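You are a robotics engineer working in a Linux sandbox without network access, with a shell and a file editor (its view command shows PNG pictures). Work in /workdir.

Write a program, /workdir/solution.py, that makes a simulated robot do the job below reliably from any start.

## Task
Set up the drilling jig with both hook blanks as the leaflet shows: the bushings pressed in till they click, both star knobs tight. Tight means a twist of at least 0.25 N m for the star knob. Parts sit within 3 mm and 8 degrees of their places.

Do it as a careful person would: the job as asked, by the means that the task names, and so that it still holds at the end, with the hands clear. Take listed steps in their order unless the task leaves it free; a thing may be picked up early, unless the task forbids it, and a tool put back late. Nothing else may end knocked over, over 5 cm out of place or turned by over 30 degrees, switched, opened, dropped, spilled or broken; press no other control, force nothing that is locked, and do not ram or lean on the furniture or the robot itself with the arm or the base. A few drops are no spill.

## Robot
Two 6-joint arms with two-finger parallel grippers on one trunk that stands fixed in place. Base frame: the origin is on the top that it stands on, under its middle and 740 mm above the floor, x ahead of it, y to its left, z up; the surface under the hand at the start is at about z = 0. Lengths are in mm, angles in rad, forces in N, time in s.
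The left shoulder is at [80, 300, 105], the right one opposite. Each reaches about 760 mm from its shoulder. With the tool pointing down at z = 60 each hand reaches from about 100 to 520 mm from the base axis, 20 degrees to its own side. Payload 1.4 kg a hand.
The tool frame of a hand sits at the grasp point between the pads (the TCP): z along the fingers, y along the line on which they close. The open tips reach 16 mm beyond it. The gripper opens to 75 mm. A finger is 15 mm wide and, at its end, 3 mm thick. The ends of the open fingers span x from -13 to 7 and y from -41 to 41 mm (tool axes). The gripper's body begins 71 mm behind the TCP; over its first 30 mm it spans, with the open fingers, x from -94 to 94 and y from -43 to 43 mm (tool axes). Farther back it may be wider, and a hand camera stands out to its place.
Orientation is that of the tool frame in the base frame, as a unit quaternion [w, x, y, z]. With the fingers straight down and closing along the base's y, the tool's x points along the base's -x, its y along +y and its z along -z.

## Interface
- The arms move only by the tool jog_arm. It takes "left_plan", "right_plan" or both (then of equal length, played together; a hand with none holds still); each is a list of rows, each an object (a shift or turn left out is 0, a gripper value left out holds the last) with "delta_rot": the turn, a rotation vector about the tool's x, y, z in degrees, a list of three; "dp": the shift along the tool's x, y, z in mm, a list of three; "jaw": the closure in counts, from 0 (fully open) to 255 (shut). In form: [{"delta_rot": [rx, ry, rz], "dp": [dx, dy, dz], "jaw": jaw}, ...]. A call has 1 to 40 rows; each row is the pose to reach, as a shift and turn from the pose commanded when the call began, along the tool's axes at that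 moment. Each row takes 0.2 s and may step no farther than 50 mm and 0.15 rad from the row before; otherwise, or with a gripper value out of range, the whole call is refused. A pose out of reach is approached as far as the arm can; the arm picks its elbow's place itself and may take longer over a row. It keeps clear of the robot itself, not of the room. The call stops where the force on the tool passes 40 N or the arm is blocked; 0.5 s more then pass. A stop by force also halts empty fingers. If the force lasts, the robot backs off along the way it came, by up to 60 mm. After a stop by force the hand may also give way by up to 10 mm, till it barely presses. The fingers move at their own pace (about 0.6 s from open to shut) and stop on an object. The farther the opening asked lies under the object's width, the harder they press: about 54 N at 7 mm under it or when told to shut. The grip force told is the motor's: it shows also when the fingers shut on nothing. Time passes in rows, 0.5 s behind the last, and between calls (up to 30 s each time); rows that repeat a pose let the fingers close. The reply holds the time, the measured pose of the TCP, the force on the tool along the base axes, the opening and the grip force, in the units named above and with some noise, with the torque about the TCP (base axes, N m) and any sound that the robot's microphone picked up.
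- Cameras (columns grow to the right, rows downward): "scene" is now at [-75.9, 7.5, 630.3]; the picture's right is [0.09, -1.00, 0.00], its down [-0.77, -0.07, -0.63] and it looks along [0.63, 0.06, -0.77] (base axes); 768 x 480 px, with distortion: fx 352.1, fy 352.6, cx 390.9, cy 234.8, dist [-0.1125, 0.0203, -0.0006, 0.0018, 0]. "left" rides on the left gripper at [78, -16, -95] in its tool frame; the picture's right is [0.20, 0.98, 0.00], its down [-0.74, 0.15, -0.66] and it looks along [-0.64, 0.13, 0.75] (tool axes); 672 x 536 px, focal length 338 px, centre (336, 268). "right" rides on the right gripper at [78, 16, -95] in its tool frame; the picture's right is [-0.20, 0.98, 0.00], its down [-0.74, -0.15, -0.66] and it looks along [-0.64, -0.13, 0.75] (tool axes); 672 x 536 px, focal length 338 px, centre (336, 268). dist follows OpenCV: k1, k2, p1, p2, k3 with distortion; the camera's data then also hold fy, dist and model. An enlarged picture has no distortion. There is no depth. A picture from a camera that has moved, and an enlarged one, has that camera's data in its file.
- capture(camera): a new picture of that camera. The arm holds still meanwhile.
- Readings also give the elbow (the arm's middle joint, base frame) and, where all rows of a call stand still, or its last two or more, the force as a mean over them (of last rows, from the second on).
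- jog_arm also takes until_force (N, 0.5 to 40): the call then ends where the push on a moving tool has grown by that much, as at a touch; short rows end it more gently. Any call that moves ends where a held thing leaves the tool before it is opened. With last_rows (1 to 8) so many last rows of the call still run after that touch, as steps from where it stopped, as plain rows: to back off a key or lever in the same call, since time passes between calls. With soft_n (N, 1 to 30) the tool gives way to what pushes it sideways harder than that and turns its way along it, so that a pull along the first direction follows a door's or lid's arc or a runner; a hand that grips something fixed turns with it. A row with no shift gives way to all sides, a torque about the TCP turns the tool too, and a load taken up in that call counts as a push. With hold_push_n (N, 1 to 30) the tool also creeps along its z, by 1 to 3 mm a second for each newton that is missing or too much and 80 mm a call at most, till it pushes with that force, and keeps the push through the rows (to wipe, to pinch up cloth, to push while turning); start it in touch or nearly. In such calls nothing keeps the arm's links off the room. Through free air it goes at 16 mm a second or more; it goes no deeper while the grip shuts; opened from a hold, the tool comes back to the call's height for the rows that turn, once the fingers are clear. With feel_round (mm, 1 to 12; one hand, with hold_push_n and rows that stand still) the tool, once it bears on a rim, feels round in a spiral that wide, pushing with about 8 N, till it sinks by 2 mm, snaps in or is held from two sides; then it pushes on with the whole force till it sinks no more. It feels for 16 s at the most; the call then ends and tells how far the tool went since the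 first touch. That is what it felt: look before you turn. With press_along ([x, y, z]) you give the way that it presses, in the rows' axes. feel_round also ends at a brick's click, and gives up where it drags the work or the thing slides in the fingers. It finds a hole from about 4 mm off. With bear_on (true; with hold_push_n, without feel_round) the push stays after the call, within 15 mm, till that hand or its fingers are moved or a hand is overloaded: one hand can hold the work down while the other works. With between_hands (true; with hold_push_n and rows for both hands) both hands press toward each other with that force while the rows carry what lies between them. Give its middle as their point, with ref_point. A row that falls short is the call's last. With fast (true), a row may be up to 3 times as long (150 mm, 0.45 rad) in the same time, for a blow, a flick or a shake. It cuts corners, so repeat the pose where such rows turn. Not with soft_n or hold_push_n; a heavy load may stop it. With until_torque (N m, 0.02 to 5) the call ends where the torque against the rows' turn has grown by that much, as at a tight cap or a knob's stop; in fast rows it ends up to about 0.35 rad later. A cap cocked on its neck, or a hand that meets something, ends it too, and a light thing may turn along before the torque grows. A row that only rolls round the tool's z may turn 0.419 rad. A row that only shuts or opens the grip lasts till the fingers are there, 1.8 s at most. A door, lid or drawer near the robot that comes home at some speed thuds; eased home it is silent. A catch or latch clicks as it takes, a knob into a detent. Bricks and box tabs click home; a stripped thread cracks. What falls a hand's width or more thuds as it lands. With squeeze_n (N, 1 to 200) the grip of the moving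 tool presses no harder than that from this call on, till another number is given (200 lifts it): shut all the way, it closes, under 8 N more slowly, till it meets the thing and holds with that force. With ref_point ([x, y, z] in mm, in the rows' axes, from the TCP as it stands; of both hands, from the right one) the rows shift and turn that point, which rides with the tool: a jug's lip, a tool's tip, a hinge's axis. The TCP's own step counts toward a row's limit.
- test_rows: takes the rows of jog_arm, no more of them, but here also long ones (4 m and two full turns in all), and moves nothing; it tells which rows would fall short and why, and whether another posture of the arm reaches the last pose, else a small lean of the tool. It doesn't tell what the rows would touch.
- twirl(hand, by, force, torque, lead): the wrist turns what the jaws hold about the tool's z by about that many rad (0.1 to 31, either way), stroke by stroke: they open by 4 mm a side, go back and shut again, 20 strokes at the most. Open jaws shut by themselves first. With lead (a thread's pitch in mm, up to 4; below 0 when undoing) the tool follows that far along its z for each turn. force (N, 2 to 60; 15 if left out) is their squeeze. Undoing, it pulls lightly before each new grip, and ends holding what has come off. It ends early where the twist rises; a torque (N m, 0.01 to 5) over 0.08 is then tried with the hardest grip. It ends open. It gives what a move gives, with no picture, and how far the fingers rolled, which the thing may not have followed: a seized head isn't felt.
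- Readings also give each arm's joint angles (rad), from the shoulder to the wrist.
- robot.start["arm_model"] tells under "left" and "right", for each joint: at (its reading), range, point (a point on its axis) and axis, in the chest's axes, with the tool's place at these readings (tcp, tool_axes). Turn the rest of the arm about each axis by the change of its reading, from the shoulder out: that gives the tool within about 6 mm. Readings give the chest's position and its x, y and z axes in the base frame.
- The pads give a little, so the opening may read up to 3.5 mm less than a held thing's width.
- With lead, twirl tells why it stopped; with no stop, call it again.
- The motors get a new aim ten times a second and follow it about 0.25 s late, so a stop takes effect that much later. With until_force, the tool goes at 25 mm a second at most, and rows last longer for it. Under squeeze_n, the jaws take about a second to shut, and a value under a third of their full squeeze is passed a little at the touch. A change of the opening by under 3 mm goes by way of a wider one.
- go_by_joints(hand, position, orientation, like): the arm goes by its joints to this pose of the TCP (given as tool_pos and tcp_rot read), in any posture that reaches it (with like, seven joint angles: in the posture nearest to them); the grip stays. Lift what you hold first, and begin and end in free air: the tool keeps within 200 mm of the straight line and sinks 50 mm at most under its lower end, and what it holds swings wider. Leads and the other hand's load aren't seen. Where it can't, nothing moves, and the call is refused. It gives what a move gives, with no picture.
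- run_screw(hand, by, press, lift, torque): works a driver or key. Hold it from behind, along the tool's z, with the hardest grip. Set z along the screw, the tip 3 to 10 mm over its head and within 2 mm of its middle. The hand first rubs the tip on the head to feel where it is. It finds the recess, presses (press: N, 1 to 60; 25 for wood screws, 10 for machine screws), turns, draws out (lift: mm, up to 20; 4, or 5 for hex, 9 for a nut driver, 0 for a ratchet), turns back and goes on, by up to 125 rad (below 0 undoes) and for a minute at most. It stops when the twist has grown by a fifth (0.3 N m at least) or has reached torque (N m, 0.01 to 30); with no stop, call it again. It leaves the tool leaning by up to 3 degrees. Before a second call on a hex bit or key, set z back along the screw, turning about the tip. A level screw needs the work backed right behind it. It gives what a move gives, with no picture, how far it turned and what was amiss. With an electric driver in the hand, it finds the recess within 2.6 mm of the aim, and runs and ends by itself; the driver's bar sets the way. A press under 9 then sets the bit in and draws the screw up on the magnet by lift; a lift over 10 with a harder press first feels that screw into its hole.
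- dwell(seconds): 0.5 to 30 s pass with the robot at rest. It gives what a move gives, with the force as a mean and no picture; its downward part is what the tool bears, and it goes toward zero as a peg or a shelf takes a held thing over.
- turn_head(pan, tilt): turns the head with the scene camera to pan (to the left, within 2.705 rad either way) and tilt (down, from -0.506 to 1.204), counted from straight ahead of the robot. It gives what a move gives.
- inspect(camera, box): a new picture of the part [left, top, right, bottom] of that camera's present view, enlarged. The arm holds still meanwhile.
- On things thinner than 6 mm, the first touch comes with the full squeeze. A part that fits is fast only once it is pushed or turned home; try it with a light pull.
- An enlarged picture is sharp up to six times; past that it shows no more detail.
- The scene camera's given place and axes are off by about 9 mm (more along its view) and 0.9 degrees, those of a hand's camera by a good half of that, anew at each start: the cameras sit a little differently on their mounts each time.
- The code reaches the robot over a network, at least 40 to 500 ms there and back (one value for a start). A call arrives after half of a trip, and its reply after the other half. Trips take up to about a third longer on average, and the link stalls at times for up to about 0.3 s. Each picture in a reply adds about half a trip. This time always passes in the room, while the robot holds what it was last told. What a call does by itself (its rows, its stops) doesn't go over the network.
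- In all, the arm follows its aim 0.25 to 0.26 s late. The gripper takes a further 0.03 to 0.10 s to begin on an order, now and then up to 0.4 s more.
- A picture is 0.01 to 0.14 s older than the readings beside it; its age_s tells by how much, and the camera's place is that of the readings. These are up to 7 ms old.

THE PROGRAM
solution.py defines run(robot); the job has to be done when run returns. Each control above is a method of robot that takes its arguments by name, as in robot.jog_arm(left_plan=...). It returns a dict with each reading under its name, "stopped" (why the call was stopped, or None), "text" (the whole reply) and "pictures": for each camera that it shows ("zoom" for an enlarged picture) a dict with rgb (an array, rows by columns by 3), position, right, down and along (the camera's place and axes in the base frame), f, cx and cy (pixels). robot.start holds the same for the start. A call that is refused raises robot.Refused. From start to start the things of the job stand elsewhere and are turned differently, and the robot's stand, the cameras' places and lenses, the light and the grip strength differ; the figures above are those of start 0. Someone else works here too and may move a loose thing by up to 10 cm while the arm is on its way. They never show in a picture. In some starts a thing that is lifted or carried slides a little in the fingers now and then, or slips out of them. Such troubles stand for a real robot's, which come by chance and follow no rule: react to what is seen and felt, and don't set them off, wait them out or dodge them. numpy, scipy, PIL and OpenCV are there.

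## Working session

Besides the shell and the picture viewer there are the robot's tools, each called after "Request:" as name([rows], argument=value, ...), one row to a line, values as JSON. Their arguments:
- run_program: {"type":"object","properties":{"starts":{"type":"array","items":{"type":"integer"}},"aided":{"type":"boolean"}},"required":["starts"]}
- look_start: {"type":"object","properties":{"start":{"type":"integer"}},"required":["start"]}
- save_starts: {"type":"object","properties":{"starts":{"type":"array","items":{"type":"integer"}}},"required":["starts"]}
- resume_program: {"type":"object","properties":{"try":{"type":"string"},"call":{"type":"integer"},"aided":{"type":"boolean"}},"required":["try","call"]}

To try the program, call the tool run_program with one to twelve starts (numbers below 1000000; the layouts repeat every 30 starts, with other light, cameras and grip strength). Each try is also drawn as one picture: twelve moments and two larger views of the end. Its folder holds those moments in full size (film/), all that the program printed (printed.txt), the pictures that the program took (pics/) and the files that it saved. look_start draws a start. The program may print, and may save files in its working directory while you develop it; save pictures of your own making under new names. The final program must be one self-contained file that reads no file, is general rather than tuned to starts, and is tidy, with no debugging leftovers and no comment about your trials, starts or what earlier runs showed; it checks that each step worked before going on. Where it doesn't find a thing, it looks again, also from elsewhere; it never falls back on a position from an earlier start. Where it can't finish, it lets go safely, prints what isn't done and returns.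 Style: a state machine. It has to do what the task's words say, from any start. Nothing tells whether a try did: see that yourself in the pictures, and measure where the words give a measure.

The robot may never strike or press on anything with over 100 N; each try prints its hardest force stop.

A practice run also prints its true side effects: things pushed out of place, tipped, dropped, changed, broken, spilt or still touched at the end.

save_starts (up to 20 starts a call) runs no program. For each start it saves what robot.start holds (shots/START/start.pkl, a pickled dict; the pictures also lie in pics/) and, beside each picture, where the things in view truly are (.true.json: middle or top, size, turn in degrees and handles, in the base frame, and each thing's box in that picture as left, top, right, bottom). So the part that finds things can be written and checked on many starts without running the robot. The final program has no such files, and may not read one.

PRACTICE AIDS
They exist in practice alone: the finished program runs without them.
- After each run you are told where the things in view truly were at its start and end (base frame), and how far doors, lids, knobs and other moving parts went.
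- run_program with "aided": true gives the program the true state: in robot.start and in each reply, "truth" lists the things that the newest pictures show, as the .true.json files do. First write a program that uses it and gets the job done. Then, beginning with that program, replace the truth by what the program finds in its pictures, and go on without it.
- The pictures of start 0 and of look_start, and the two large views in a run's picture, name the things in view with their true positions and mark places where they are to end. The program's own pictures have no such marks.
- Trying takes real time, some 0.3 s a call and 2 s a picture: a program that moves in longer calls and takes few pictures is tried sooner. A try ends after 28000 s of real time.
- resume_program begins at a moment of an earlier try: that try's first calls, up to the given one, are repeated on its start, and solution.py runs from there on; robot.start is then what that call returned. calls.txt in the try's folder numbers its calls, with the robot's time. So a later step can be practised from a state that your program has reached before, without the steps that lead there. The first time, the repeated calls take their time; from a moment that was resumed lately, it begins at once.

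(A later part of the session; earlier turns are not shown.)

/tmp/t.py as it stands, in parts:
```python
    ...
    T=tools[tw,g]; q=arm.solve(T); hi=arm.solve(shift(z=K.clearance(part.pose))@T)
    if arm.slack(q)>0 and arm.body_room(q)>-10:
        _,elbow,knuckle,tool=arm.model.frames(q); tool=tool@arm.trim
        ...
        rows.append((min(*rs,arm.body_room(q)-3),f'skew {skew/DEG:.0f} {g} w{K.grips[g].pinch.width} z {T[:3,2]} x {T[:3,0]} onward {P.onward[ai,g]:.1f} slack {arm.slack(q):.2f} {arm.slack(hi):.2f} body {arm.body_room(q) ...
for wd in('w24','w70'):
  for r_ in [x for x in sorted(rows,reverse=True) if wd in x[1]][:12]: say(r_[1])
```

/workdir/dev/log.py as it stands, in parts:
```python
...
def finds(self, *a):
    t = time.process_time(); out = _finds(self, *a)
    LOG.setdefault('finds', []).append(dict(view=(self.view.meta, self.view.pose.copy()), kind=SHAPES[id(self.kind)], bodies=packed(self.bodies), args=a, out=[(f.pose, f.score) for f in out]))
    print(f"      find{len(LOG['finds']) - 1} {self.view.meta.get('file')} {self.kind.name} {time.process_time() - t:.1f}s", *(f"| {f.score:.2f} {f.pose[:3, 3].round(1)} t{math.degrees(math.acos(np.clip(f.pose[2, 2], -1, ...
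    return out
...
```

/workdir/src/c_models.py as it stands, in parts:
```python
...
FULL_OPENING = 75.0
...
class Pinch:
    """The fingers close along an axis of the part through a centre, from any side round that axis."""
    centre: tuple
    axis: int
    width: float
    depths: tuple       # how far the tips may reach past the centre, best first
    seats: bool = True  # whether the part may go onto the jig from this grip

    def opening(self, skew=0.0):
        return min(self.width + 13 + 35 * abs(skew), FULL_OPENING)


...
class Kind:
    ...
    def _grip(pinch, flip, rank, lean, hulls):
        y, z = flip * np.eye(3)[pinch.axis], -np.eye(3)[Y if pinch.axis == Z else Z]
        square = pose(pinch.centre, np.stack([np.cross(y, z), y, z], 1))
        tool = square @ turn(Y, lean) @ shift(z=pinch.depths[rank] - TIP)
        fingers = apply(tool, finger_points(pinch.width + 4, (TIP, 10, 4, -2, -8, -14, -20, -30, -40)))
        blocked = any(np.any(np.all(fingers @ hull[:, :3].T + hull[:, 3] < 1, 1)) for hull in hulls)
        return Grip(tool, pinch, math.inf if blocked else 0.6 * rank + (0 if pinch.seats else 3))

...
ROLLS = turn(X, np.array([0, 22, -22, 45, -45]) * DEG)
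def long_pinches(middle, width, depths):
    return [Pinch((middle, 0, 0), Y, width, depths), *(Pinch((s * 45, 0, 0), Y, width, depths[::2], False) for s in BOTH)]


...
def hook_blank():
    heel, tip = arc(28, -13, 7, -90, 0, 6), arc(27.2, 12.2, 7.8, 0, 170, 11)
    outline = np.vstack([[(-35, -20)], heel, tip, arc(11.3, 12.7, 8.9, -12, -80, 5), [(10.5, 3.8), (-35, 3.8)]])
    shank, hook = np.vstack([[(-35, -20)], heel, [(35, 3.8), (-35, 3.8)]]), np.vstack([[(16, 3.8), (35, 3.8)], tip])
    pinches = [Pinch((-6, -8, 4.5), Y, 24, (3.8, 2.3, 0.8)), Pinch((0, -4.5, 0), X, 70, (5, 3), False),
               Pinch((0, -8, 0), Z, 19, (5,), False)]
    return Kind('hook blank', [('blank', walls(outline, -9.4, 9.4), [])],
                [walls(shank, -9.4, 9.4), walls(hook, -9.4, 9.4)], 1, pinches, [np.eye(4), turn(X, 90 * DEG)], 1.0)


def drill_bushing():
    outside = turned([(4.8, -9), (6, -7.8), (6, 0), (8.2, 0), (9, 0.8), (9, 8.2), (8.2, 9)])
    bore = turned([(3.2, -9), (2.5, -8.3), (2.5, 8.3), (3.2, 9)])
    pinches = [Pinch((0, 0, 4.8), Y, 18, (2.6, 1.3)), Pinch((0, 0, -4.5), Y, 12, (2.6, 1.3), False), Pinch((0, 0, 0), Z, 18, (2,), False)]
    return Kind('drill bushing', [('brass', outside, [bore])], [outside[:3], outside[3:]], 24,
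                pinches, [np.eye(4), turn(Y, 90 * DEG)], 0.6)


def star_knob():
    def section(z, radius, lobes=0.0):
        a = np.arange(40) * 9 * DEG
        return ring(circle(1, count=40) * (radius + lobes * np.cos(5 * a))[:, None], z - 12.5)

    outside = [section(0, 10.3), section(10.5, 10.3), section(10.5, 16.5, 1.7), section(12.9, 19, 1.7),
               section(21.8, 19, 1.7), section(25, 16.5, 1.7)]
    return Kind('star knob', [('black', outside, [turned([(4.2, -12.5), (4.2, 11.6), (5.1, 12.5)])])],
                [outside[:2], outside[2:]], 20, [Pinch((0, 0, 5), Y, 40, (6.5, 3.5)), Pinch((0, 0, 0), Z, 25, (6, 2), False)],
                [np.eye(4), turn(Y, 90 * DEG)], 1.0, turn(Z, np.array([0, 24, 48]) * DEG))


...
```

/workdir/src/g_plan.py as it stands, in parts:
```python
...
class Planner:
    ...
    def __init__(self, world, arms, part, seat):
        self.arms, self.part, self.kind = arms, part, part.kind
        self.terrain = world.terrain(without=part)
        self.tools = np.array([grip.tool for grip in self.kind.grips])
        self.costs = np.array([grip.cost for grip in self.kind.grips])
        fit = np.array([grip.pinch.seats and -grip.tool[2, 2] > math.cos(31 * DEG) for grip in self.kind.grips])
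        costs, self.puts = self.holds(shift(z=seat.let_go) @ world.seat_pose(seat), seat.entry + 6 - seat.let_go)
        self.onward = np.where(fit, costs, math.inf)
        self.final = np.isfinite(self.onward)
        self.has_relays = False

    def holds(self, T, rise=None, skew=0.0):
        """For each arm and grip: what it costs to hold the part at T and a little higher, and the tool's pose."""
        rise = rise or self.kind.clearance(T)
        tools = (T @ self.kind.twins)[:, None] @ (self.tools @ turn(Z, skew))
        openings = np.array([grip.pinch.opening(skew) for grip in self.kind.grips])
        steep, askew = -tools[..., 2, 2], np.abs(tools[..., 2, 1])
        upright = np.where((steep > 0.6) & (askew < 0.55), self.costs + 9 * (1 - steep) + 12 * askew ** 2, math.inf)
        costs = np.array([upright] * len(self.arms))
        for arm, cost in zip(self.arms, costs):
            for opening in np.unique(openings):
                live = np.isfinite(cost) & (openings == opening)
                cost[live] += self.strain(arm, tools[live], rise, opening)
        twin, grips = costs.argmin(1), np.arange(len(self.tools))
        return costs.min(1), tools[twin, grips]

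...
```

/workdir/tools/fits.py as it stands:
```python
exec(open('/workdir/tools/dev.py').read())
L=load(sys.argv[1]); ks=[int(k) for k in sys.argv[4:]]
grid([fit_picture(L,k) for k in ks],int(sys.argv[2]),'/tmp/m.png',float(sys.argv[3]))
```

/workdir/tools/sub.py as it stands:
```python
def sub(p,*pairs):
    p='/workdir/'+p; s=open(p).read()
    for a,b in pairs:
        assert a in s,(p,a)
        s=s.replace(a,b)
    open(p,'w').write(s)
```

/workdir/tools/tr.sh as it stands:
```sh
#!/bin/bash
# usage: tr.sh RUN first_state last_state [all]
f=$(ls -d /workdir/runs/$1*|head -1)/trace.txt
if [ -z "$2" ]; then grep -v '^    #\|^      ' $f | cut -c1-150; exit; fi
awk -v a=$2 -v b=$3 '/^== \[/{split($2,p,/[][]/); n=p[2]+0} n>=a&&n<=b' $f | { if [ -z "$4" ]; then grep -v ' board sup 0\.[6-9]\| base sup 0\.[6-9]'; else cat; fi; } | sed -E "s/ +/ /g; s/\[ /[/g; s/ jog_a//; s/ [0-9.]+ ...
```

```bash
cd /workdir && python - <<'E'
exec(open('tools/sub.py').read())
sub('src/c_models.py',
("    seats: bool = True  # whether the part may go onto the jig from this grip\n","    cost: float = 0.0   # only from a pinch that costs nothing does a part go onto the jig\n"),
("0.6 * rank + (0 if pinch.seats else 3))","0.6 * rank + pinch.cost)"),
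("depths[::2], False)","depths[::2], 3)"),
("""    pinches = [Pinch((-6, -8, 4.5), Y, 24, (3.8, 2.3, 0.8)), Pinch((0, -4.5, 0), X, 70, (5, 3), False),
               Pinch((0, -8, 0), Z, 19, (5,), False)]""","""    pinches = [Pinch((-6, -8, 4.5), Y, 24, (3.8, 2.3, 0.8)), Pinch((-25, -8, 2), Y, 24, (4,), 3), Pinch((25, 0, 2), Y, 40, (4,), 3),
               Pinch((0, -8, 0), Z, 19, (5,), 3), Pinch((0, -4.5, 0), X, 70, (5, 3), 7)]"""),
("(2.6, 1.3), False), Pinch((0, 0, 0), Z, 18, (2,), False)]","(2.6, 1.3), 3), Pinch((0, 0, 0), Z, 18, (2,), 5)]"),
("(6, 2), False)]","(6, 2), 5)]"))
sub('src/g_plan.py',("fit = np.array([grip.pinch.seats and","fit = np.array([not grip.pinch.cost and"),
("""        upright = np.where((steep > 0.6) & (askew < 0.55), self.costs""","""        usable = (steep > 0.6) & (askew < 0.55) & ((openings < FULL_OPENING) | (skew == 0))
        upright = np.where(usable, self.costs"""))
E
grep -n "False" src/c_models.py; export OMP_NUM_THREADS=1; (python tools/plantest.py 13 16 > /tmp/a.txt 2>&1 & timeout 550 python tools/fake.py 13 0.05 > /tmp/b.txt 2>&1; wait); cat /tmp/a.txt /tmp/b.txt;  grep -v '^    #\|^      \|misfit' /tmp/fake13/trace.txt | cut -c1-140 | grep -v "^==.*\(CHOOSE\|CARRY\|CHECK\|GRASP\)" | tail -50
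```

```text
58:FINGERS = {(side, carriage): finger_shape(side, carriage) for side in BOTH for carriage in (False, True)}
224:@dataclass(eq=False)
232:@dataclass(eq=False)
242:    done: bool = False
243:    fast: bool = False  # whether a bushing has clicked, or a knob is tight
13 right blank [-154.  242.    9.] t0 ['l w70 s0 lean 23>23 at [-200.  110.] t0', 'r w24 s0 lean 0>0'] 2.8s
16 right blank [153. 337.  20.] t90 ['l w70 s0 lean 8>8 at [-50. 330.] t90', 'l w70 s0 lean 45>45 at [-200.  -55.] t0', 'r w24 s0 lean 0>0'] 16.4s
16 left bushing [161. -50.   9.] t180 ['r w12 s0 lean 22>52 at [-100.   55.] t105', 'l w18 s0 lean 45>45 at [-101.  109.] t0', 'r w18 s0 lean 8>8'] 20.9s
The jig is set up.
sim 705s real 74s pictures 129 []
== [0] call 0 t0 ORIENT  
== [1] call 16 t34 SURVEY  
== [3] call 19 t34 APPROACH nest plate left lean 8 skew 0 pinch (-2, 0, 0) 1 final True
== [6] call 29 t47 INSERT nest plate 
== [9] call 42 t66 APPROACH left blank left lean 0 skew 0 pinch (-6, -8, 4.5) 1 final True
== [12] call 53 t75 INSERT left blank 
== [15] call 67 t95 EXAMINE right blank 
== [17] call 71 t105 APPROACH right blank left lean -23 skew 0 pinch (0, -4.5, 0) 0 final False
== [20] call 83 t122 SET_DOWN right blank 
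== [22] call 89 t126 APPROACH right blank right lean 0 skew 0 pinch (-6, -8, 4.5) 1 final True
== [25] call 101 t143 INSERT right blank 
== [28] call 115 t163 APPROACH guide bar right lean 8 skew 0 pinch (0, 0, 0) 1 final True
== [31] call 125 t174 INSERT guide bar 
== [34] call 136 t188 APPROACH left bushing left lean 8 skew 0 pinch (0, 0, 4.8) 1 final True
== [35] call 140 t198 APPROACH left bushing left lean 8 skew 0 pinch (0, 0, 4.8) 1 final True
== [38] call 151 t205 INSERT left bushing 
== [41] call 165 t222 PRESS left bushing 
== [44] call 177 t234 APPROACH right bushing right lean 0 skew 0 pinch (0, 0, 4.8) 1 final True
== [47] call 190 t255 INSERT right bushing 
== [50] call 206 t278 PRESS right bushing 
== [53] call 218 t292 APPROACH left knob left lean 0 skew 0 pinch (0, 0, 5) 1 final True
== [56] call 230 t311 INSERT left knob 
== [57] call 238 t323 INSERT left knob 
== [60] call 251 t341 RUN_DOWN left knob 
 knob left knob 32.2 False counted 71.46 seen [ 9.9  97.56 71.1 ]
== [62] call 308 t451 APPROACH right knob right lean -0 skew 0 pinch (0, 0, 5) 1 final True
== [65] call 320 t467 INSERT right knob 
== [66] call 328 t480 INSERT right knob 
== [69] call 341 t495 RUN_DOWN right knob 
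 knob right knob 32.2 False counted 71.48 seen [  9.83 -97.95  70.91]
== [71] call 399 t609 TIGHTEN  
 knob right knob 4.32 True counted 70.05 seen [  9.61 -98.37  70.78]
== [73] call 416 t644 TIGHTEN  
 knob left knob 2.75 True counted 70.57 seen [ 9.78 97.69 69.9 ]
== [75] call 429 t674 TIGHTEN  
 knob right knob 0.13 True counted 70.76 seen [  9.24 -98.31  70.56]
== [77] call 442 t699 TIGHTEN  
== [78] call 442 t699 FINISH  
The jig is set up.
left errors [-0.62 -0.8  -0.3 ] [ 0.03  0.03 -0.05 -0.04  0.04  0.    0.04  0.11] mount [ 77.92 -15.82 -94.97]
right errors [ 0.49 -0.36 -0.86] [-0.13  0.03  0.1  -0.25  0.08  0.05 -0.01  0.05] mount [ 77.88  15.97 -95.02]
```

```bash
cd /workdir && sed -i "s/for wd in('w24','w70')/for wd in('w40',)/; s/arm.body_room(q)>-10/arm.body_room(q)>-15/" /tmp/t.py && OMP_NUM_THREADS=1 python /tmp/t.py
```

```text
[[  -0.24    0.97    0.   -154.  ]
 [  -0.97   -0.24    0.    242.  ]
 [   0.      0.      1.      9.4 ]
 [   0.      0.      0.      1.  ]] [-248.  302.  105.]
skew -15 389 w40 z [ 0.15  0.59 -0.79] x [-0.07  0.81  0.59] onward 17.2 slack 0.36 0.27 body 31 35 rooms [-0.7  1.9 10.3]
skew -15 388 w40 z [ 0.12  0.49 -0.87] x [-0.05  0.87  0.48] onward 16.5 slack 0.42 0.32 body 22 32 rooms [-1.5  4.2 27.2]
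skew -15 387 w40 z [ 0.09  0.37 -0.92] x [-0.04  0.93  0.37] onward 15.9 slack 0.46 0.36 body 15 28 rooms [-2.3  6.4  9. ]
skew 45 479 w40 z [ 0.03  0.13 -0.99] x [-0.86 -0.51 -0.09] onward 15.2 slack 0.48 0.38 body 1 4 rooms [-3.   8.5 70.8]
skew -30 388 w40 z [ 0.12  0.49 -0.87] x [-0.3   0.85  0.43] onward 16.5 slack 0.42 0.32 body 11 26 rooms [-3.9  1.8 26.3]
skew 0 384 w40 z [ 0.  0. -1.] x [0.24 0.97 0.  ] onward 15.1 slack 0.48 0.43 body 6 8 rooms [-4.4 11.9 77.4]
skew 45 432 w40 z [ 0.  0. -1.] x [-0.86 -0.52  0.  ] onward 15.2 slack 0.46 0.41 body -2 1 rooms [-0.  11.9 69.4]
skew 0 385 w40 z [ 0.03  0.13 -0.99] x [0.24 0.96 0.13] onward 15.2 slack 0.52 0.41 body 11 13 rooms [-4.8  9.1 67.9]
skew 15 384 w40 z [ 0.  0. -1.] x [0.48 0.87 0.  ] onward 15.1 slack 0.46 0.41 body -2 0 rooms [-4.4 11.9 77.4]
skew 0 431 w40 z [-0.03 -0.13 -0.99] x [ 0.24  0.96 -0.13] onward 15.2 slack 0.44 0.44 body -0 3 rooms [-5.1 10.9 75.9]
skew 0 386 w40 z [ 0.06  0.25 -0.97] x [0.23 0.94 0.26] onward 15.4 slack 0.49 0.39 body 17 18 rooms [-5.1  6.1 57.1]
skew 0 387 w40 z [ 0.09  0.37 -0.92] x [0.22 0.9  0.38] onward 15.9 slack 0.46 0.35 body 22 22 rooms [-5.4  3.  45.3]
```

```bash
cd /workdir && python - <<'E'
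exec(open('tools/sub.py').read())
sub('src/c_models.py',
("""    pinches = [Pinch((-6, -8, 4.5), Y, 24, (3.8, 2.3, 0.8)), Pinch((-25, -8, 2), Y, 24, (4,), 3), Pinch((25, 0, 2), Y, 40, (4,), 3),
""","""    pinches = [Pinch((-6, -8, 4.5), Y, 24, (3.8, 2.3, 0.8)), Pinch((-25, -8, 4.5), Y, 24, (4, 1), 3), Pinch((25, 0, 4.5), Y, 40, (4, 1), 3),
"""))
E
OMP_NUM_THREADS=1 python tools/plantest.py 13; python tools/build.py dev/log.py
```

```text
13 right blank [-154.  242.    9.] t0 ['l w40 s0 lean 15>15 at [-200.  110.] t0', 'r w24 s0 lean 0>0'] 3.0s
2101 lines
```

Request:
run_program(starts=[1,2,3,5,6,7,10,13,14,16,18,19])

```text
start 1: the program ran to its end; ended at 939 s after 428 calls; force stops 0; side effects: none; picture: runs/020_start1/film.png
truly, at the start (base frame, mm): red nest plate middle [358.0, 248.0, 23.0], turned 0.0 degrees; guide bar middle [358.0, -132.0, 24.0], turned 0.0 degrees; hook blank middle [404.0, 429.0, 10.0], turned 66.0 degrees; hook blank middle [444.0, 322.0, 21.0], turned 16.0 degrees; drill bushing middle [215.0, -322.0, 9.0], turned -46.0 degrees; star knob middle [195.0, -126.0, 13.0], turned -27.0 degrees; drill bushing middle [475.0, -324.0, 9.0], turned 14.0 degrees; star knob middle [210.0, -49.0, 16.0], turned -69.0 degrees; jig base middle [373.0, 48.0, 41.0], turned -90.0 degrees; jig build board middle [358.0, 48.0, 11.0], turned -90.0 degrees; drilling jig leaflet middle [623.0, 36.0, 133.0], turned -90.0 degrees
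truly, at the end (base frame, mm): red nest plate middle [376.0, 49.0, 33.0], turned -91.0 degrees; guide bar middle [368.0, 49.0, 53.0], turned 89.0 degrees; hook blank middle [377.0, 92.0, 38.0], turned -91.0 degrees; hook blank middle [375.0, 6.0, 38.0], turned -91.0 degrees; drill bushing middle [368.0, 6.0, 58.0], turned 118.0 degrees; star knob middle [367.0, -50.0, 70.0], turned -79.0 degrees; drill bushing middle [369.0, 92.0, 58.0], turned 87.0 degrees; star knob middle [369.0, 146.0, 70.0], turned -180.0 degrees
carry: the left arm was stopped: stopped in row 8 (left hand): the held thing left the tool; the commanded pos / The jig is set up.

start 2: the program ran to its end; ended at 924 s after 442 calls; force stops 0; side effects: none; picture: runs/020_start2/film.png
truly, at the start (base frame, mm): red nest plate middle [258.0, 98.0, 23.0], turned 0.0 degrees; guide bar middle [258.0, -282.0, 24.0], turned 0.0 degrees; hook blank middle [217.0, 269.0, 10.0], turned -8.0 degrees; hook blank middle [380.0, -13.0, 21.0], turned -125.0 degrees; drill bushing middle [367.0, -133.0, 20.0], turned 62.0 degrees; star knob middle [215.0, -476.0, 19.0], turned 3.0 degrees; drill bushing middle [164.0, -232.0, 20.0], turned 177.0 degrees; star knob middle [322.0, -465.0, 13.0], turned 59.0 degrees; drilling jig leaflet middle [528.0, -102.0, 133.0], turned -90.0 degrees; jig base middle [273.0, -102.0, 41.0], turned -90.0 degrees; jig build board middle [258.0, -102.0, 11.0], turned -90.0 degrees
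truly, at the end (base frame, mm): red nest plate middle [275.0, -102.0, 33.0], turned -91.0 degrees; guide bar middle [267.0, -102.0, 53.0], turned 89.0 degrees; hook blank middle [276.0, -59.0, 38.0], turned -91.0 degrees; hook blank middle [274.0, -145.0, 38.0], turned -91.0 degrees; drill bushing middle [267.0, -145.0, 58.0], turned 77.0 degrees; star knob middle [266.0, -199.0, 70.0], turned 58.0 degrees; drill bushing middle [268.0, -59.0, 58.0], turned -126.0 degrees; star knob middle [269.0, -3.0, 70.0], turned -103.0 degrees
set_down: the star knob is not seen in the fingers / set_down: the star knob is not seen in the fingers / carry: the right arm was stopped: stopped in row 1 (right hand): the held thing left the tool; the commanded p / The jig is set up.

start 3: the program ran to its end; ended at 1023 s after 436 calls; force stops 0; side effects: none; picture: runs/020_start3/film.png
truly, at the start (base frame, mm): red nest plate middle [308.0, 198.0, 23.0], turned 0.0 degrees; guide bar middle [308.0, -182.0, 24.0], turned 0.0 degrees; hook blank middle [156.0, 192.0, 15.0], turned -87.0 degrees; hook blank middle [337.0, 305.0, 21.0], turned -77.0 degrees; drill bushing middle [143.0, -244.0, 9.0], turned -121.0 degrees; star knob middle [247.0, -253.0, 24.0], turned 150.0 degrees; drill bushing middle [424.0, 46.0, 20.0], turned -10.0 degrees; star knob middle [328.0, -335.0, 24.0], turned -132.0 degrees; drilling jig leaflet middle [572.0, -119.0, 133.0], turned -89.0 degrees; jig base middle [323.0, -2.0, 41.0], turned -90.0 degrees; jig build board middle [308.0, -2.0, 11.0], turned -90.0 degrees
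truly, at the end (base frame, mm): red nest plate middle [326.0, -1.0, 33.0], turned -91.0 degrees; guide bar middle [319.0, -1.0, 53.0], turned 89.0 degrees; hook blank middle [326.0, -44.0, 38.0], turned -91.0 degrees; hook blank middle [326.0, 43.0, 38.0], turned -91.0 degrees; drill bushing middle [319.0, 42.0, 58.0], turned 129.0 degrees; star knob middle [319.0, 97.0, 70.0], turned -177.0 degrees; drill bushing middle [318.0, -44.0, 58.0], turned -21.0 degrees; star knob middle [317.0, -99.0, 70.0], turned -24.0 degrees
grasp: the left arm fell short / tighten: the left arm fell short / The jig is set up.

start 5: the program ran to its end; ended at 896 s after 487 calls; force stops 5, the hardest at 44 N; side effects: none; picture: runs/020_start5/film.png
truly, at the start (base frame, mm): red nest plate middle [358.0, 148.0, 23.0], turned 0.0 degrees; guide bar middle [358.0, -232.0, 24.0], turned 0.0 degrees; hook blank middle [208.0, 246.0, 17.0], turned -155.0 degrees; hook blank middle [393.0, 237.0, 21.0], turned -96.0 degrees; drill bushing middle [262.0, -84.0, 20.0], turned -53.0 degrees; star knob middle [253.0, -304.0, 24.0], turned -144.0 degrees; drill bushing middle [516.0, -339.0, 9.0], turned -13.0 degrees; star knob middle [450.0, -293.0, 24.0], turned 175.0 degrees; jig base middle [373.0, -52.0, 41.0], turned -90.0 degrees; jig build board middle [358.0, -52.0, 11.0], turned -90.0 degrees; drilling jig leaflet middle [612.0, 8.0, 133.0], turned -87.0 degrees
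truly, at the end (base frame, mm): red nest plate middle [390.0, -53.0, 40.0], turned -95.0 degrees; guide bar middle [380.0, -53.0, 59.0], turned 85.0 degrees; hook blank middle [392.0, -10.0, 47.0], turned -95.0 degrees; hook blank middle [386.0, -96.0, 44.0], turned -95.0 degrees; drill bushing middle [383.0, -10.0, 66.0], turned -63.0 degrees; star knob middle [261.0, 56.0, 24.0], turned 37.0 degrees; drill bushing middle [376.0, -96.0, 63.0], turned 13.0 degrees; star knob middle [388.0, 45.0, 87.0], turned 26.0 degrees
s seen / insert: the right arm was stopped: stopped in row 2 (right hand): the force on the tool passed its limit at 43 / carry: the left arm was stopped: stopped in row 3 (left hand): the force on the tool passed its limit at 42 N  / insert: the left knob does not go in from this grip / insert: the left arm was stopped: stopped in row 3 (left hand): the force on the tool passed its limit at 43 N / carry: the left arm was stopped: stopped in row 3 (left hand): the force on the tool passed its limit at 41 N  / carry: the left arm was stopped: stopped in row 2 (left hand): the force on the tool passed its limit at 44 N  / Not done: the left knob is not in place; the right knob is not in place.

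start 6: the program ran to its end; ended at 857 s after 395 calls; force stops 0; side effects: none; picture: runs/020_start6/film.png
truly, at the start (base frame, mm): red nest plate middle [308.0, 148.0, 23.0], turned 0.0 degrees; guide bar middle [308.0, -232.0, 24.0], turned 0.0 degrees; hook blank middle [463.0, 280.0, 10.0], turned -84.0 degrees; hook blank middle [387.0, 298.0, 18.0], turned 114.0 degrees; drill bushing middle [158.0, -225.0, 9.0], turned -7.0 degrees; drill bushing middle [449.0, -187.0, 9.0], turned -20.0 degrees; star knob middle [302.0, -438.0, 13.0], turned -56.0 degrees; jig base middle [323.0, -52.0, 41.0], turned -90.0 degrees; jig build board middle [308.0, -52.0, 11.0], turned -90.0 degrees; drilling jig leaflet middle [578.0, -52.0, 133.0], turned -90.0 degrees
truly, at the end (base frame, mm): red nest plate middle [325.0, -50.0, 33.0], turned -91.0 degrees; guide bar middle [318.0, -51.0, 53.0], turned 89.0 degrees; hook blank middle [324.0, -93.0, 38.0], turned -91.0 degrees; hook blank middle [326.0, -8.0, 38.0], turned -91.0 degrees; drill bushing middle [318.0, -8.0, 58.0], turned 142.0 degrees; star knob middle [319.0, 47.0, 70.0], turned -73.0 degrees; drill bushing middle [317.0, -94.0, 58.0], turned -39.0 degrees; star knob middle [316.0, -149.0, 70.0], turned -27.0 degrees
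The jig is set up.

start 7: the program ran to its end; ended at 889 s after 359 calls; force stops 0; side effects: none; picture: runs/020_start7/film.png
truly, at the start (base frame, mm): red nest plate middle [308.0, 98.0, 23.0], turned 0.0 degrees; guide bar middle [308.0, -282.0, 24.0], turned 0.0 degrees; hook blank middle [350.0, 266.0, 10.0], turned 145.0 degrees; hook blank middle [441.0, 199.0, 21.0], turned -103.0 degrees; star knob middle [187.0, -189.0, 24.0], turned 127.0 degrees; drill bushing middle [430.0, -36.0, 20.0], turned -166.0 degrees; star knob middle [280.0, -378.0, 24.0], turned 156.0 degrees; drilling jig leaflet middle [569.0, -140.0, 133.0], turned -92.0 degrees; jig base middle [323.0, -102.0, 41.0], turned -90.0 degrees; jig build board middle [308.0, -102.0, 11.0], turned -90.0 degrees
truly, at the end (base frame, mm): red nest plate middle [325.0, -101.0, 33.0], turned 90.0 degrees; guide bar middle [308.0, -282.0, 24.0], turned 0.0 degrees; hook blank middle [321.0, -50.0, 47.0], turned -90.0 degrees; hook blank middle [441.0, 199.0, 21.0], turned -103.0 degrees; drill bushing middle [158.0, -425.0, 9.0], turned 138.0 degrees; star knob middle [187.0, -189.0, 24.0], turned 127.0 degrees; drill bushing middle [466.0, -36.0, 12.0], turned 9.0 degrees; star knob middle [280.0, -378.0, 24.0], turned 156.0 degrees
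carry: the left arm was stopped: stopped in row 2 (left hand): the held thing left the tool; the commanded pos / insert: the left blank does not go in from this grip / insert: the left blank does not go in from this grip / insert: the left blank does not go in from this grip / Not done: the left blank is not in place; the right blank is not in place; the guide bar is not in place; the

start 10: the program ran to its end; ended at 67 s after 56 calls; force stops 0; side effects: none; picture: runs/020_start10/film.png
truly, at the start (base frame, mm): red nest plate middle [358.0, 148.0, 23.0], turned 0.0 degrees; guide bar middle [358.0, -232.0, 24.0], turned 0.0 degrees; hook blank middle [249.0, 73.0, 21.0], turned 32.0 degrees; hook blank middle [276.0, -11.0, 21.0], turned -93.0 degrees; drill bushing middle [211.0, -163.0, 9.0], turned -176.0 degrees; star knob middle [233.0, -340.0, 24.0], turned 45.0 degrees; drill bushing middle [269.0, -83.0, 20.0], turned 97.0 degrees; jig base middle [373.0, -52.0, 41.0], turned -90.0 degrees; jig build board middle [358.0, -52.0, 11.0], turned -90.0 degrees; drilling jig leaflet middle [614.0, -73.0, 133.0], turned -88.0 degrees
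truly, at the end (base frame, mm): red nest plate middle [358.0, 148.0, 23.0], turned 0.0 degrees; guide bar middle [358.0, -232.0, 24.0], turned 0.0 degrees; hook blank middle [249.0, 73.0, 21.0], turned 32.0 degrees; hook blank middle [276.0, -11.0, 21.0], turned -93.0 degrees; drill bushing middle [211.0, -163.0, 9.0], turned -176.0 degrees; star knob middle [233.0, -340.0, 24.0], turned 45.0 degrees; drill bushing middle [269.0, -83.0, 20.0], turned 97.0 degrees; star knob middle [233.0, -423.0, 13.0], turned -151.0 degrees
orient: the build board is not in view / orient: the build board is not in view / orient: the build board is not in view / orient: the build board is not in view / orient: the build board is not in view / orient: the build board is not in view / orient: the build board is not in view / orient: the build board is not in view / orient: the build board is not in view / orient: the build board is not in view / orient: the build board is not in view / orient: the build board is not in view / orient: the build board is not in view / orient: the build board is not in view / Not done: the nest plate is not in place; the left blank is not in place; the right blank is not in place; the

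start 13: the program ran to its end; ended at 416 s after 165 calls; force stops 0; side effects: none; picture: runs/020_start13/film.png
truly, at the start (base frame, mm): red nest plate middle [308.0, 198.0, 23.0], turned 0.0 degrees; guide bar middle [308.0, -182.0, 24.0], turned 0.0 degrees; hook blank middle [154.0, 240.0, 10.0], turned -104.0 degrees; hook blank middle [414.0, 354.0, 16.0], turned -34.0 degrees; drill bushing middle [469.0, -329.0, 9.0], turned -45.0 degrees; star knob middle [188.0, -329.0, 24.0], turned 137.0 degrees; drill bushing middle [429.0, 41.0, 20.0], turned 100.0 degrees; star knob middle [212.0, -48.0, 24.0], turned -55.0 degrees; drilling jig leaflet middle [568.0, -67.0, 133.0], turned -94.0 degrees; jig base middle [323.0, -2.0, 41.0], turned -90.0 degrees; jig build board middle [308.0, -2.0, 11.0], turned -90.0 degrees
truly, at the end (base frame, mm): red nest plate middle [325.0, -1.0, 33.0], turned -90.0 degrees; guide bar middle [308.0, -182.0, 24.0], turned 0.0 degrees; hook blank middle [154.0, 240.0, 10.0], turned -104.0 degrees; hook blank middle [325.0, 42.0, 39.0], turned -90.0 degrees; drill bushing middle [469.0, -329.0, 9.0], turned -45.0 degrees; star knob middle [188.0, -329.0, 24.0], turned 137.0 degrees; drill bushing middle [429.0, 41.0, 20.0], turned 100.0 degrees; star knob middle [212.0, -48.0, 24.0], turned -55.0 degrees
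grasp: the left arm fell short / grasp: the left arm fell short / grasp: the left arm fell short / approach: the left arm fell short / grasp: the left arm fell short / approach: the left arm fell short / grasp: the left arm fell short / Not done: the right blank is not in place; the guide bar is not in place; the left bushing is not in place; th

start 14: the program ran to its end; ended at 1096 s after 416 calls; force stops 0; side effects: none; picture: runs/020_start14/film.png
truly, at the start (base frame, mm): red nest plate middle [258.0, 98.0, 23.0], turned 0.0 degrees; guide bar middle [258.0, -282.0, 24.0], turned 0.0 degrees; hook blank middle [134.0, -41.0, 21.0], turned 92.0 degrees; hook blank middle [229.0, 231.0, 21.0], turned -172.0 degrees; drill bushing middle [279.0, -434.0, 20.0], turned -104.0 degrees; drill bushing middle [369.0, -124.0, 20.0], turned 80.0 degrees; star knob middle [248.0, -385.0, 24.0], turned 179.0 degrees; jig base middle [273.0, -102.0, 41.0], turned -90.0 degrees; jig build board middle [258.0, -102.0, 11.0], turned -90.0 degrees
truly, at the end (base frame, mm): red nest plate middle [275.0, -103.0, 33.0], turned -90.0 degrees; guide bar middle [258.0, -282.0, 24.0], turned 0.0 degrees; hook blank middle [275.0, -59.0, 39.0], turned -90.0 degrees; hook blank middle [74.0, 194.0, 10.0], turned -176.0 degrees; drill bushing middle [279.0, -434.0, 20.0], turned -104.0 degrees; drill bushing middle [369.0, -124.0, 20.0], turned 80.0 degrees; star knob middle [248.0, -385.0, 24.0], turned 179.0 degrees
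ch: the left arm fell short / grasp: the left arm fell short / grasp: the left arm fell short / grasp: the left arm fell short / examine: the hook blank is not where it was seen / approach: the left arm fell short / approach: the left arm finds no clear way / grasp: the left arm fell short / grasp: the left arm fell short / grasp: the left arm fell short / grasp: the left arm fell short / grasp: the left arm fell short / grasp: the left arm fell short / grasp: the left arm fell short / grasp: the left arm fell short / grasp: the left arm fell short / grasp: the left arm fell short / Not done: the right blank is not in place; the guide bar is not in place; the left bushing is not in place; th

start 16: the program ran to its end; ended at 967 s after 465 calls; force stops 0; side effects: none; picture: runs/020_start16/film.png
truly, at the start (base frame, mm): red nest plate middle [358.0, 148.0, 23.0], turned 0.0 degrees; guide bar middle [358.0, -232.0, 24.0], turned 0.0 degrees; hook blank middle [511.0, 285.0, 20.0], turned 100.0 degrees; hook blank middle [378.0, 335.0, 10.0], turned 43.0 degrees; drill bushing middle [290.0, -306.0, 20.0], turned -131.0 degrees; star knob middle [505.0, -411.0, 13.0], turned -166.0 degrees; drill bushing middle [519.0, -102.0, 9.0], turned 54.0 degrees; star knob middle [242.0, -176.0, 24.0], turned 65.0 degrees; jig base middle [373.0, -52.0, 41.0], turned -90.0 degrees; jig build board middle [358.0, -52.0, 11.0], turned -90.0 degrees; drilling jig leaflet middle [625.0, -68.0, 133.0], turned -89.0 degrees
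truly, at the end (base frame, mm): red nest plate middle [376.0, -51.0, 33.0], turned -91.0 degrees; guide bar middle [369.0, -52.0, 53.0], turned 89.0 degrees; hook blank middle [376.0, -93.0, 38.0], turned -90.0 degrees; hook blank middle [376.0, -8.0, 38.0], turned -90.0 degrees; drill bushing middle [368.0, -95.0, 58.0], turned -93.0 degrees; star knob middle [367.0, -150.0, 70.0], turned -173.0 degrees; drill bushing middle [370.0, -9.0, 58.0], turned -76.0 degrees; star knob middle [370.0, 46.0, 70.0], turned -37.0 degrees
orient: the right arm was stopped: stopped in row 21 (right hand): the arm was blocked; the commanded pose is  / tighten: the right arm was stopped: stopped in row 22 (right hand): the arm was blocked; the commanded pose is / The jig is set up.

start 18: the program ran to its end; ended at 764 s after 412 calls; force stops 0; side effects: none; picture: runs/020_start18/film.png
truly, at the start (base frame, mm): red nest plate middle [258.0, 148.0, 23.0], turned 0.0 degrees; guide bar middle [258.0, -232.0, 24.0], turned 0.0 degrees; hook blank middle [374.0, 301.0, 18.0], turned -101.0 degrees; hook blank middle [294.0, 273.0, 21.0], turned -139.0 degrees; drill bushing middle [332.0, -402.0, 10.0], turned 10.0 degrees; star knob middle [160.0, -315.0, 24.0], turned -130.0 degrees; drill bushing middle [367.0, -424.0, 9.0], turned -99.0 degrees; star knob middle [271.0, -372.0, 24.0], turned -136.0 degrees; drilling jig leaflet middle [513.0, 30.0, 133.0], turned -89.0 degrees; jig base middle [273.0, -52.0, 41.0], turned -90.0 degrees; jig build board middle [258.0, -52.0, 11.0], turned -90.0 degrees
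truly, at the end (base frame, mm): red nest plate middle [276.0, -51.0, 33.0], turned -91.0 degrees; guide bar middle [268.0, -51.0, 53.0], turned 89.0 degrees; hook blank middle [276.0, -8.0, 38.0], turned -91.0 degrees; hook blank middle [275.0, -94.0, 38.0], turned -91.0 degrees; drill bushing middle [267.0, -94.0, 58.0], turned 57.0 degrees; star knob middle [269.0, 47.0, 70.0], turned 72.0 degrees; drill bushing middle [269.0, -8.0, 58.0], turned 67.0 degrees; star knob middle [266.0, -149.0, 70.0], turned -131.0 degrees
The jig is set up.

start 19: the program ran to its end; ended at 913 s after 447 calls; force stops 0; side effects: none; picture: runs/020_start19/film.png
truly, at the start (base frame, mm): red nest plate middle [358.0, 348.0, 23.0], turned 0.0 degrees; guide bar middle [358.0, -32.0, 24.0], turned 0.0 degrees; hook blank middle [187.0, 361.0, 10.0], turned 62.0 degrees; hook blank middle [418.0, 526.0, 10.0], turned 32.0 degrees; drill bushing middle [351.0, -224.0, 9.0], turned 72.0 degrees; star knob middle [405.0, -241.0, 13.0], turned 119.0 degrees; drill bushing middle [256.0, -101.0, 20.0], turned 168.0 degrees; star knob middle [501.0, -116.0, 13.0], turned -46.0 degrees; jig base middle [373.0, 148.0, 41.0], turned -90.0 degrees; jig build board middle [358.0, 148.0, 11.0], turned -90.0 degrees; drilling jig leaflet middle [608.0, 150.0, 133.0], turned -89.0 degrees
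truly, at the end (base frame, mm): red nest plate middle [376.0, 148.0, 33.0], turned -91.0 degrees; guide bar middle [368.0, 148.0, 53.0], turned -91.0 degrees; hook blank middle [375.0, 106.0, 38.0], turned -91.0 degrees; hook blank middle [376.0, 192.0, 38.0], turned -90.0 degrees; drill bushing middle [367.0, 105.0, 58.0], turned 145.0 degrees; star knob middle [367.0, 50.0, 70.0], turned 123.0 degrees; drill bushing middle [368.0, 191.0, 58.0], turned -138.0 degrees; star knob middle [369.0, 246.0, 70.0], turned 20.0 degrees
The jig is set up.
```

```bash
cd /workdir; tools/tr.sh 020_start10 0 4 all | head -30; python tools/fits.py 020_start10 2 1 0 1 2 3
```

```text
== [0] call 0 t0 ORIENT 
 #1 t4.9 l n21 tool [284.9 299. 707.2] F [-0.4, 1.5, -0.6] Tz -0.01 w 75.1 0.0 
 #2 t10.0 r n21 tool [285.1 -298.4 708.9] F [-0.2, 0.2, -1.9] Tz 0.03 w 75.1 0.1 
 fit0 005 board sup 0.34 n569 [6.97 4.41 -8.81] [1.01 0.82 0.54]
orient: the build board is not in view
== [1] call 4 t12 RECOVER 
== [2] call 4 t12 ORIENT 
 #5 t13.2 l n1 tool [284.5 299.3 708.7] F [-0.5, 0.6, 1.0] Tz -0.08 w 75.1 0.0 
 #6 t14.2 r n1 tool [285. -301.7 707.8] F [0.7, 0.8, 1.6] Tz -0.08 w 75.1 0.1 
 fit1 009 board sup 0.33 n637 [8.49 5.2 -11.29] [1.02 0.98 0.56]
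orient: the build board is not in view
== [3] call 8 t16 RECOVER 
== [4] call 8 t16 ORIENT 
 #9 t17.4 l n1 tool [285.9 301.7 708.3] F [-0.1, -1.1, -0.7] Tz 0.01 w 75.1 0.1 
 #10 t18.5 r n1 tool [283.3 -297.5 709.4] F [-0.3, -1.5, -1.8] Tz 0.04 w 75.1 0.0 
 fit2 013 board sup 0.32 n602 [4.7 3.1 -6.6] [1.34 0.45 0.68]
orient: the build board is not in view
```

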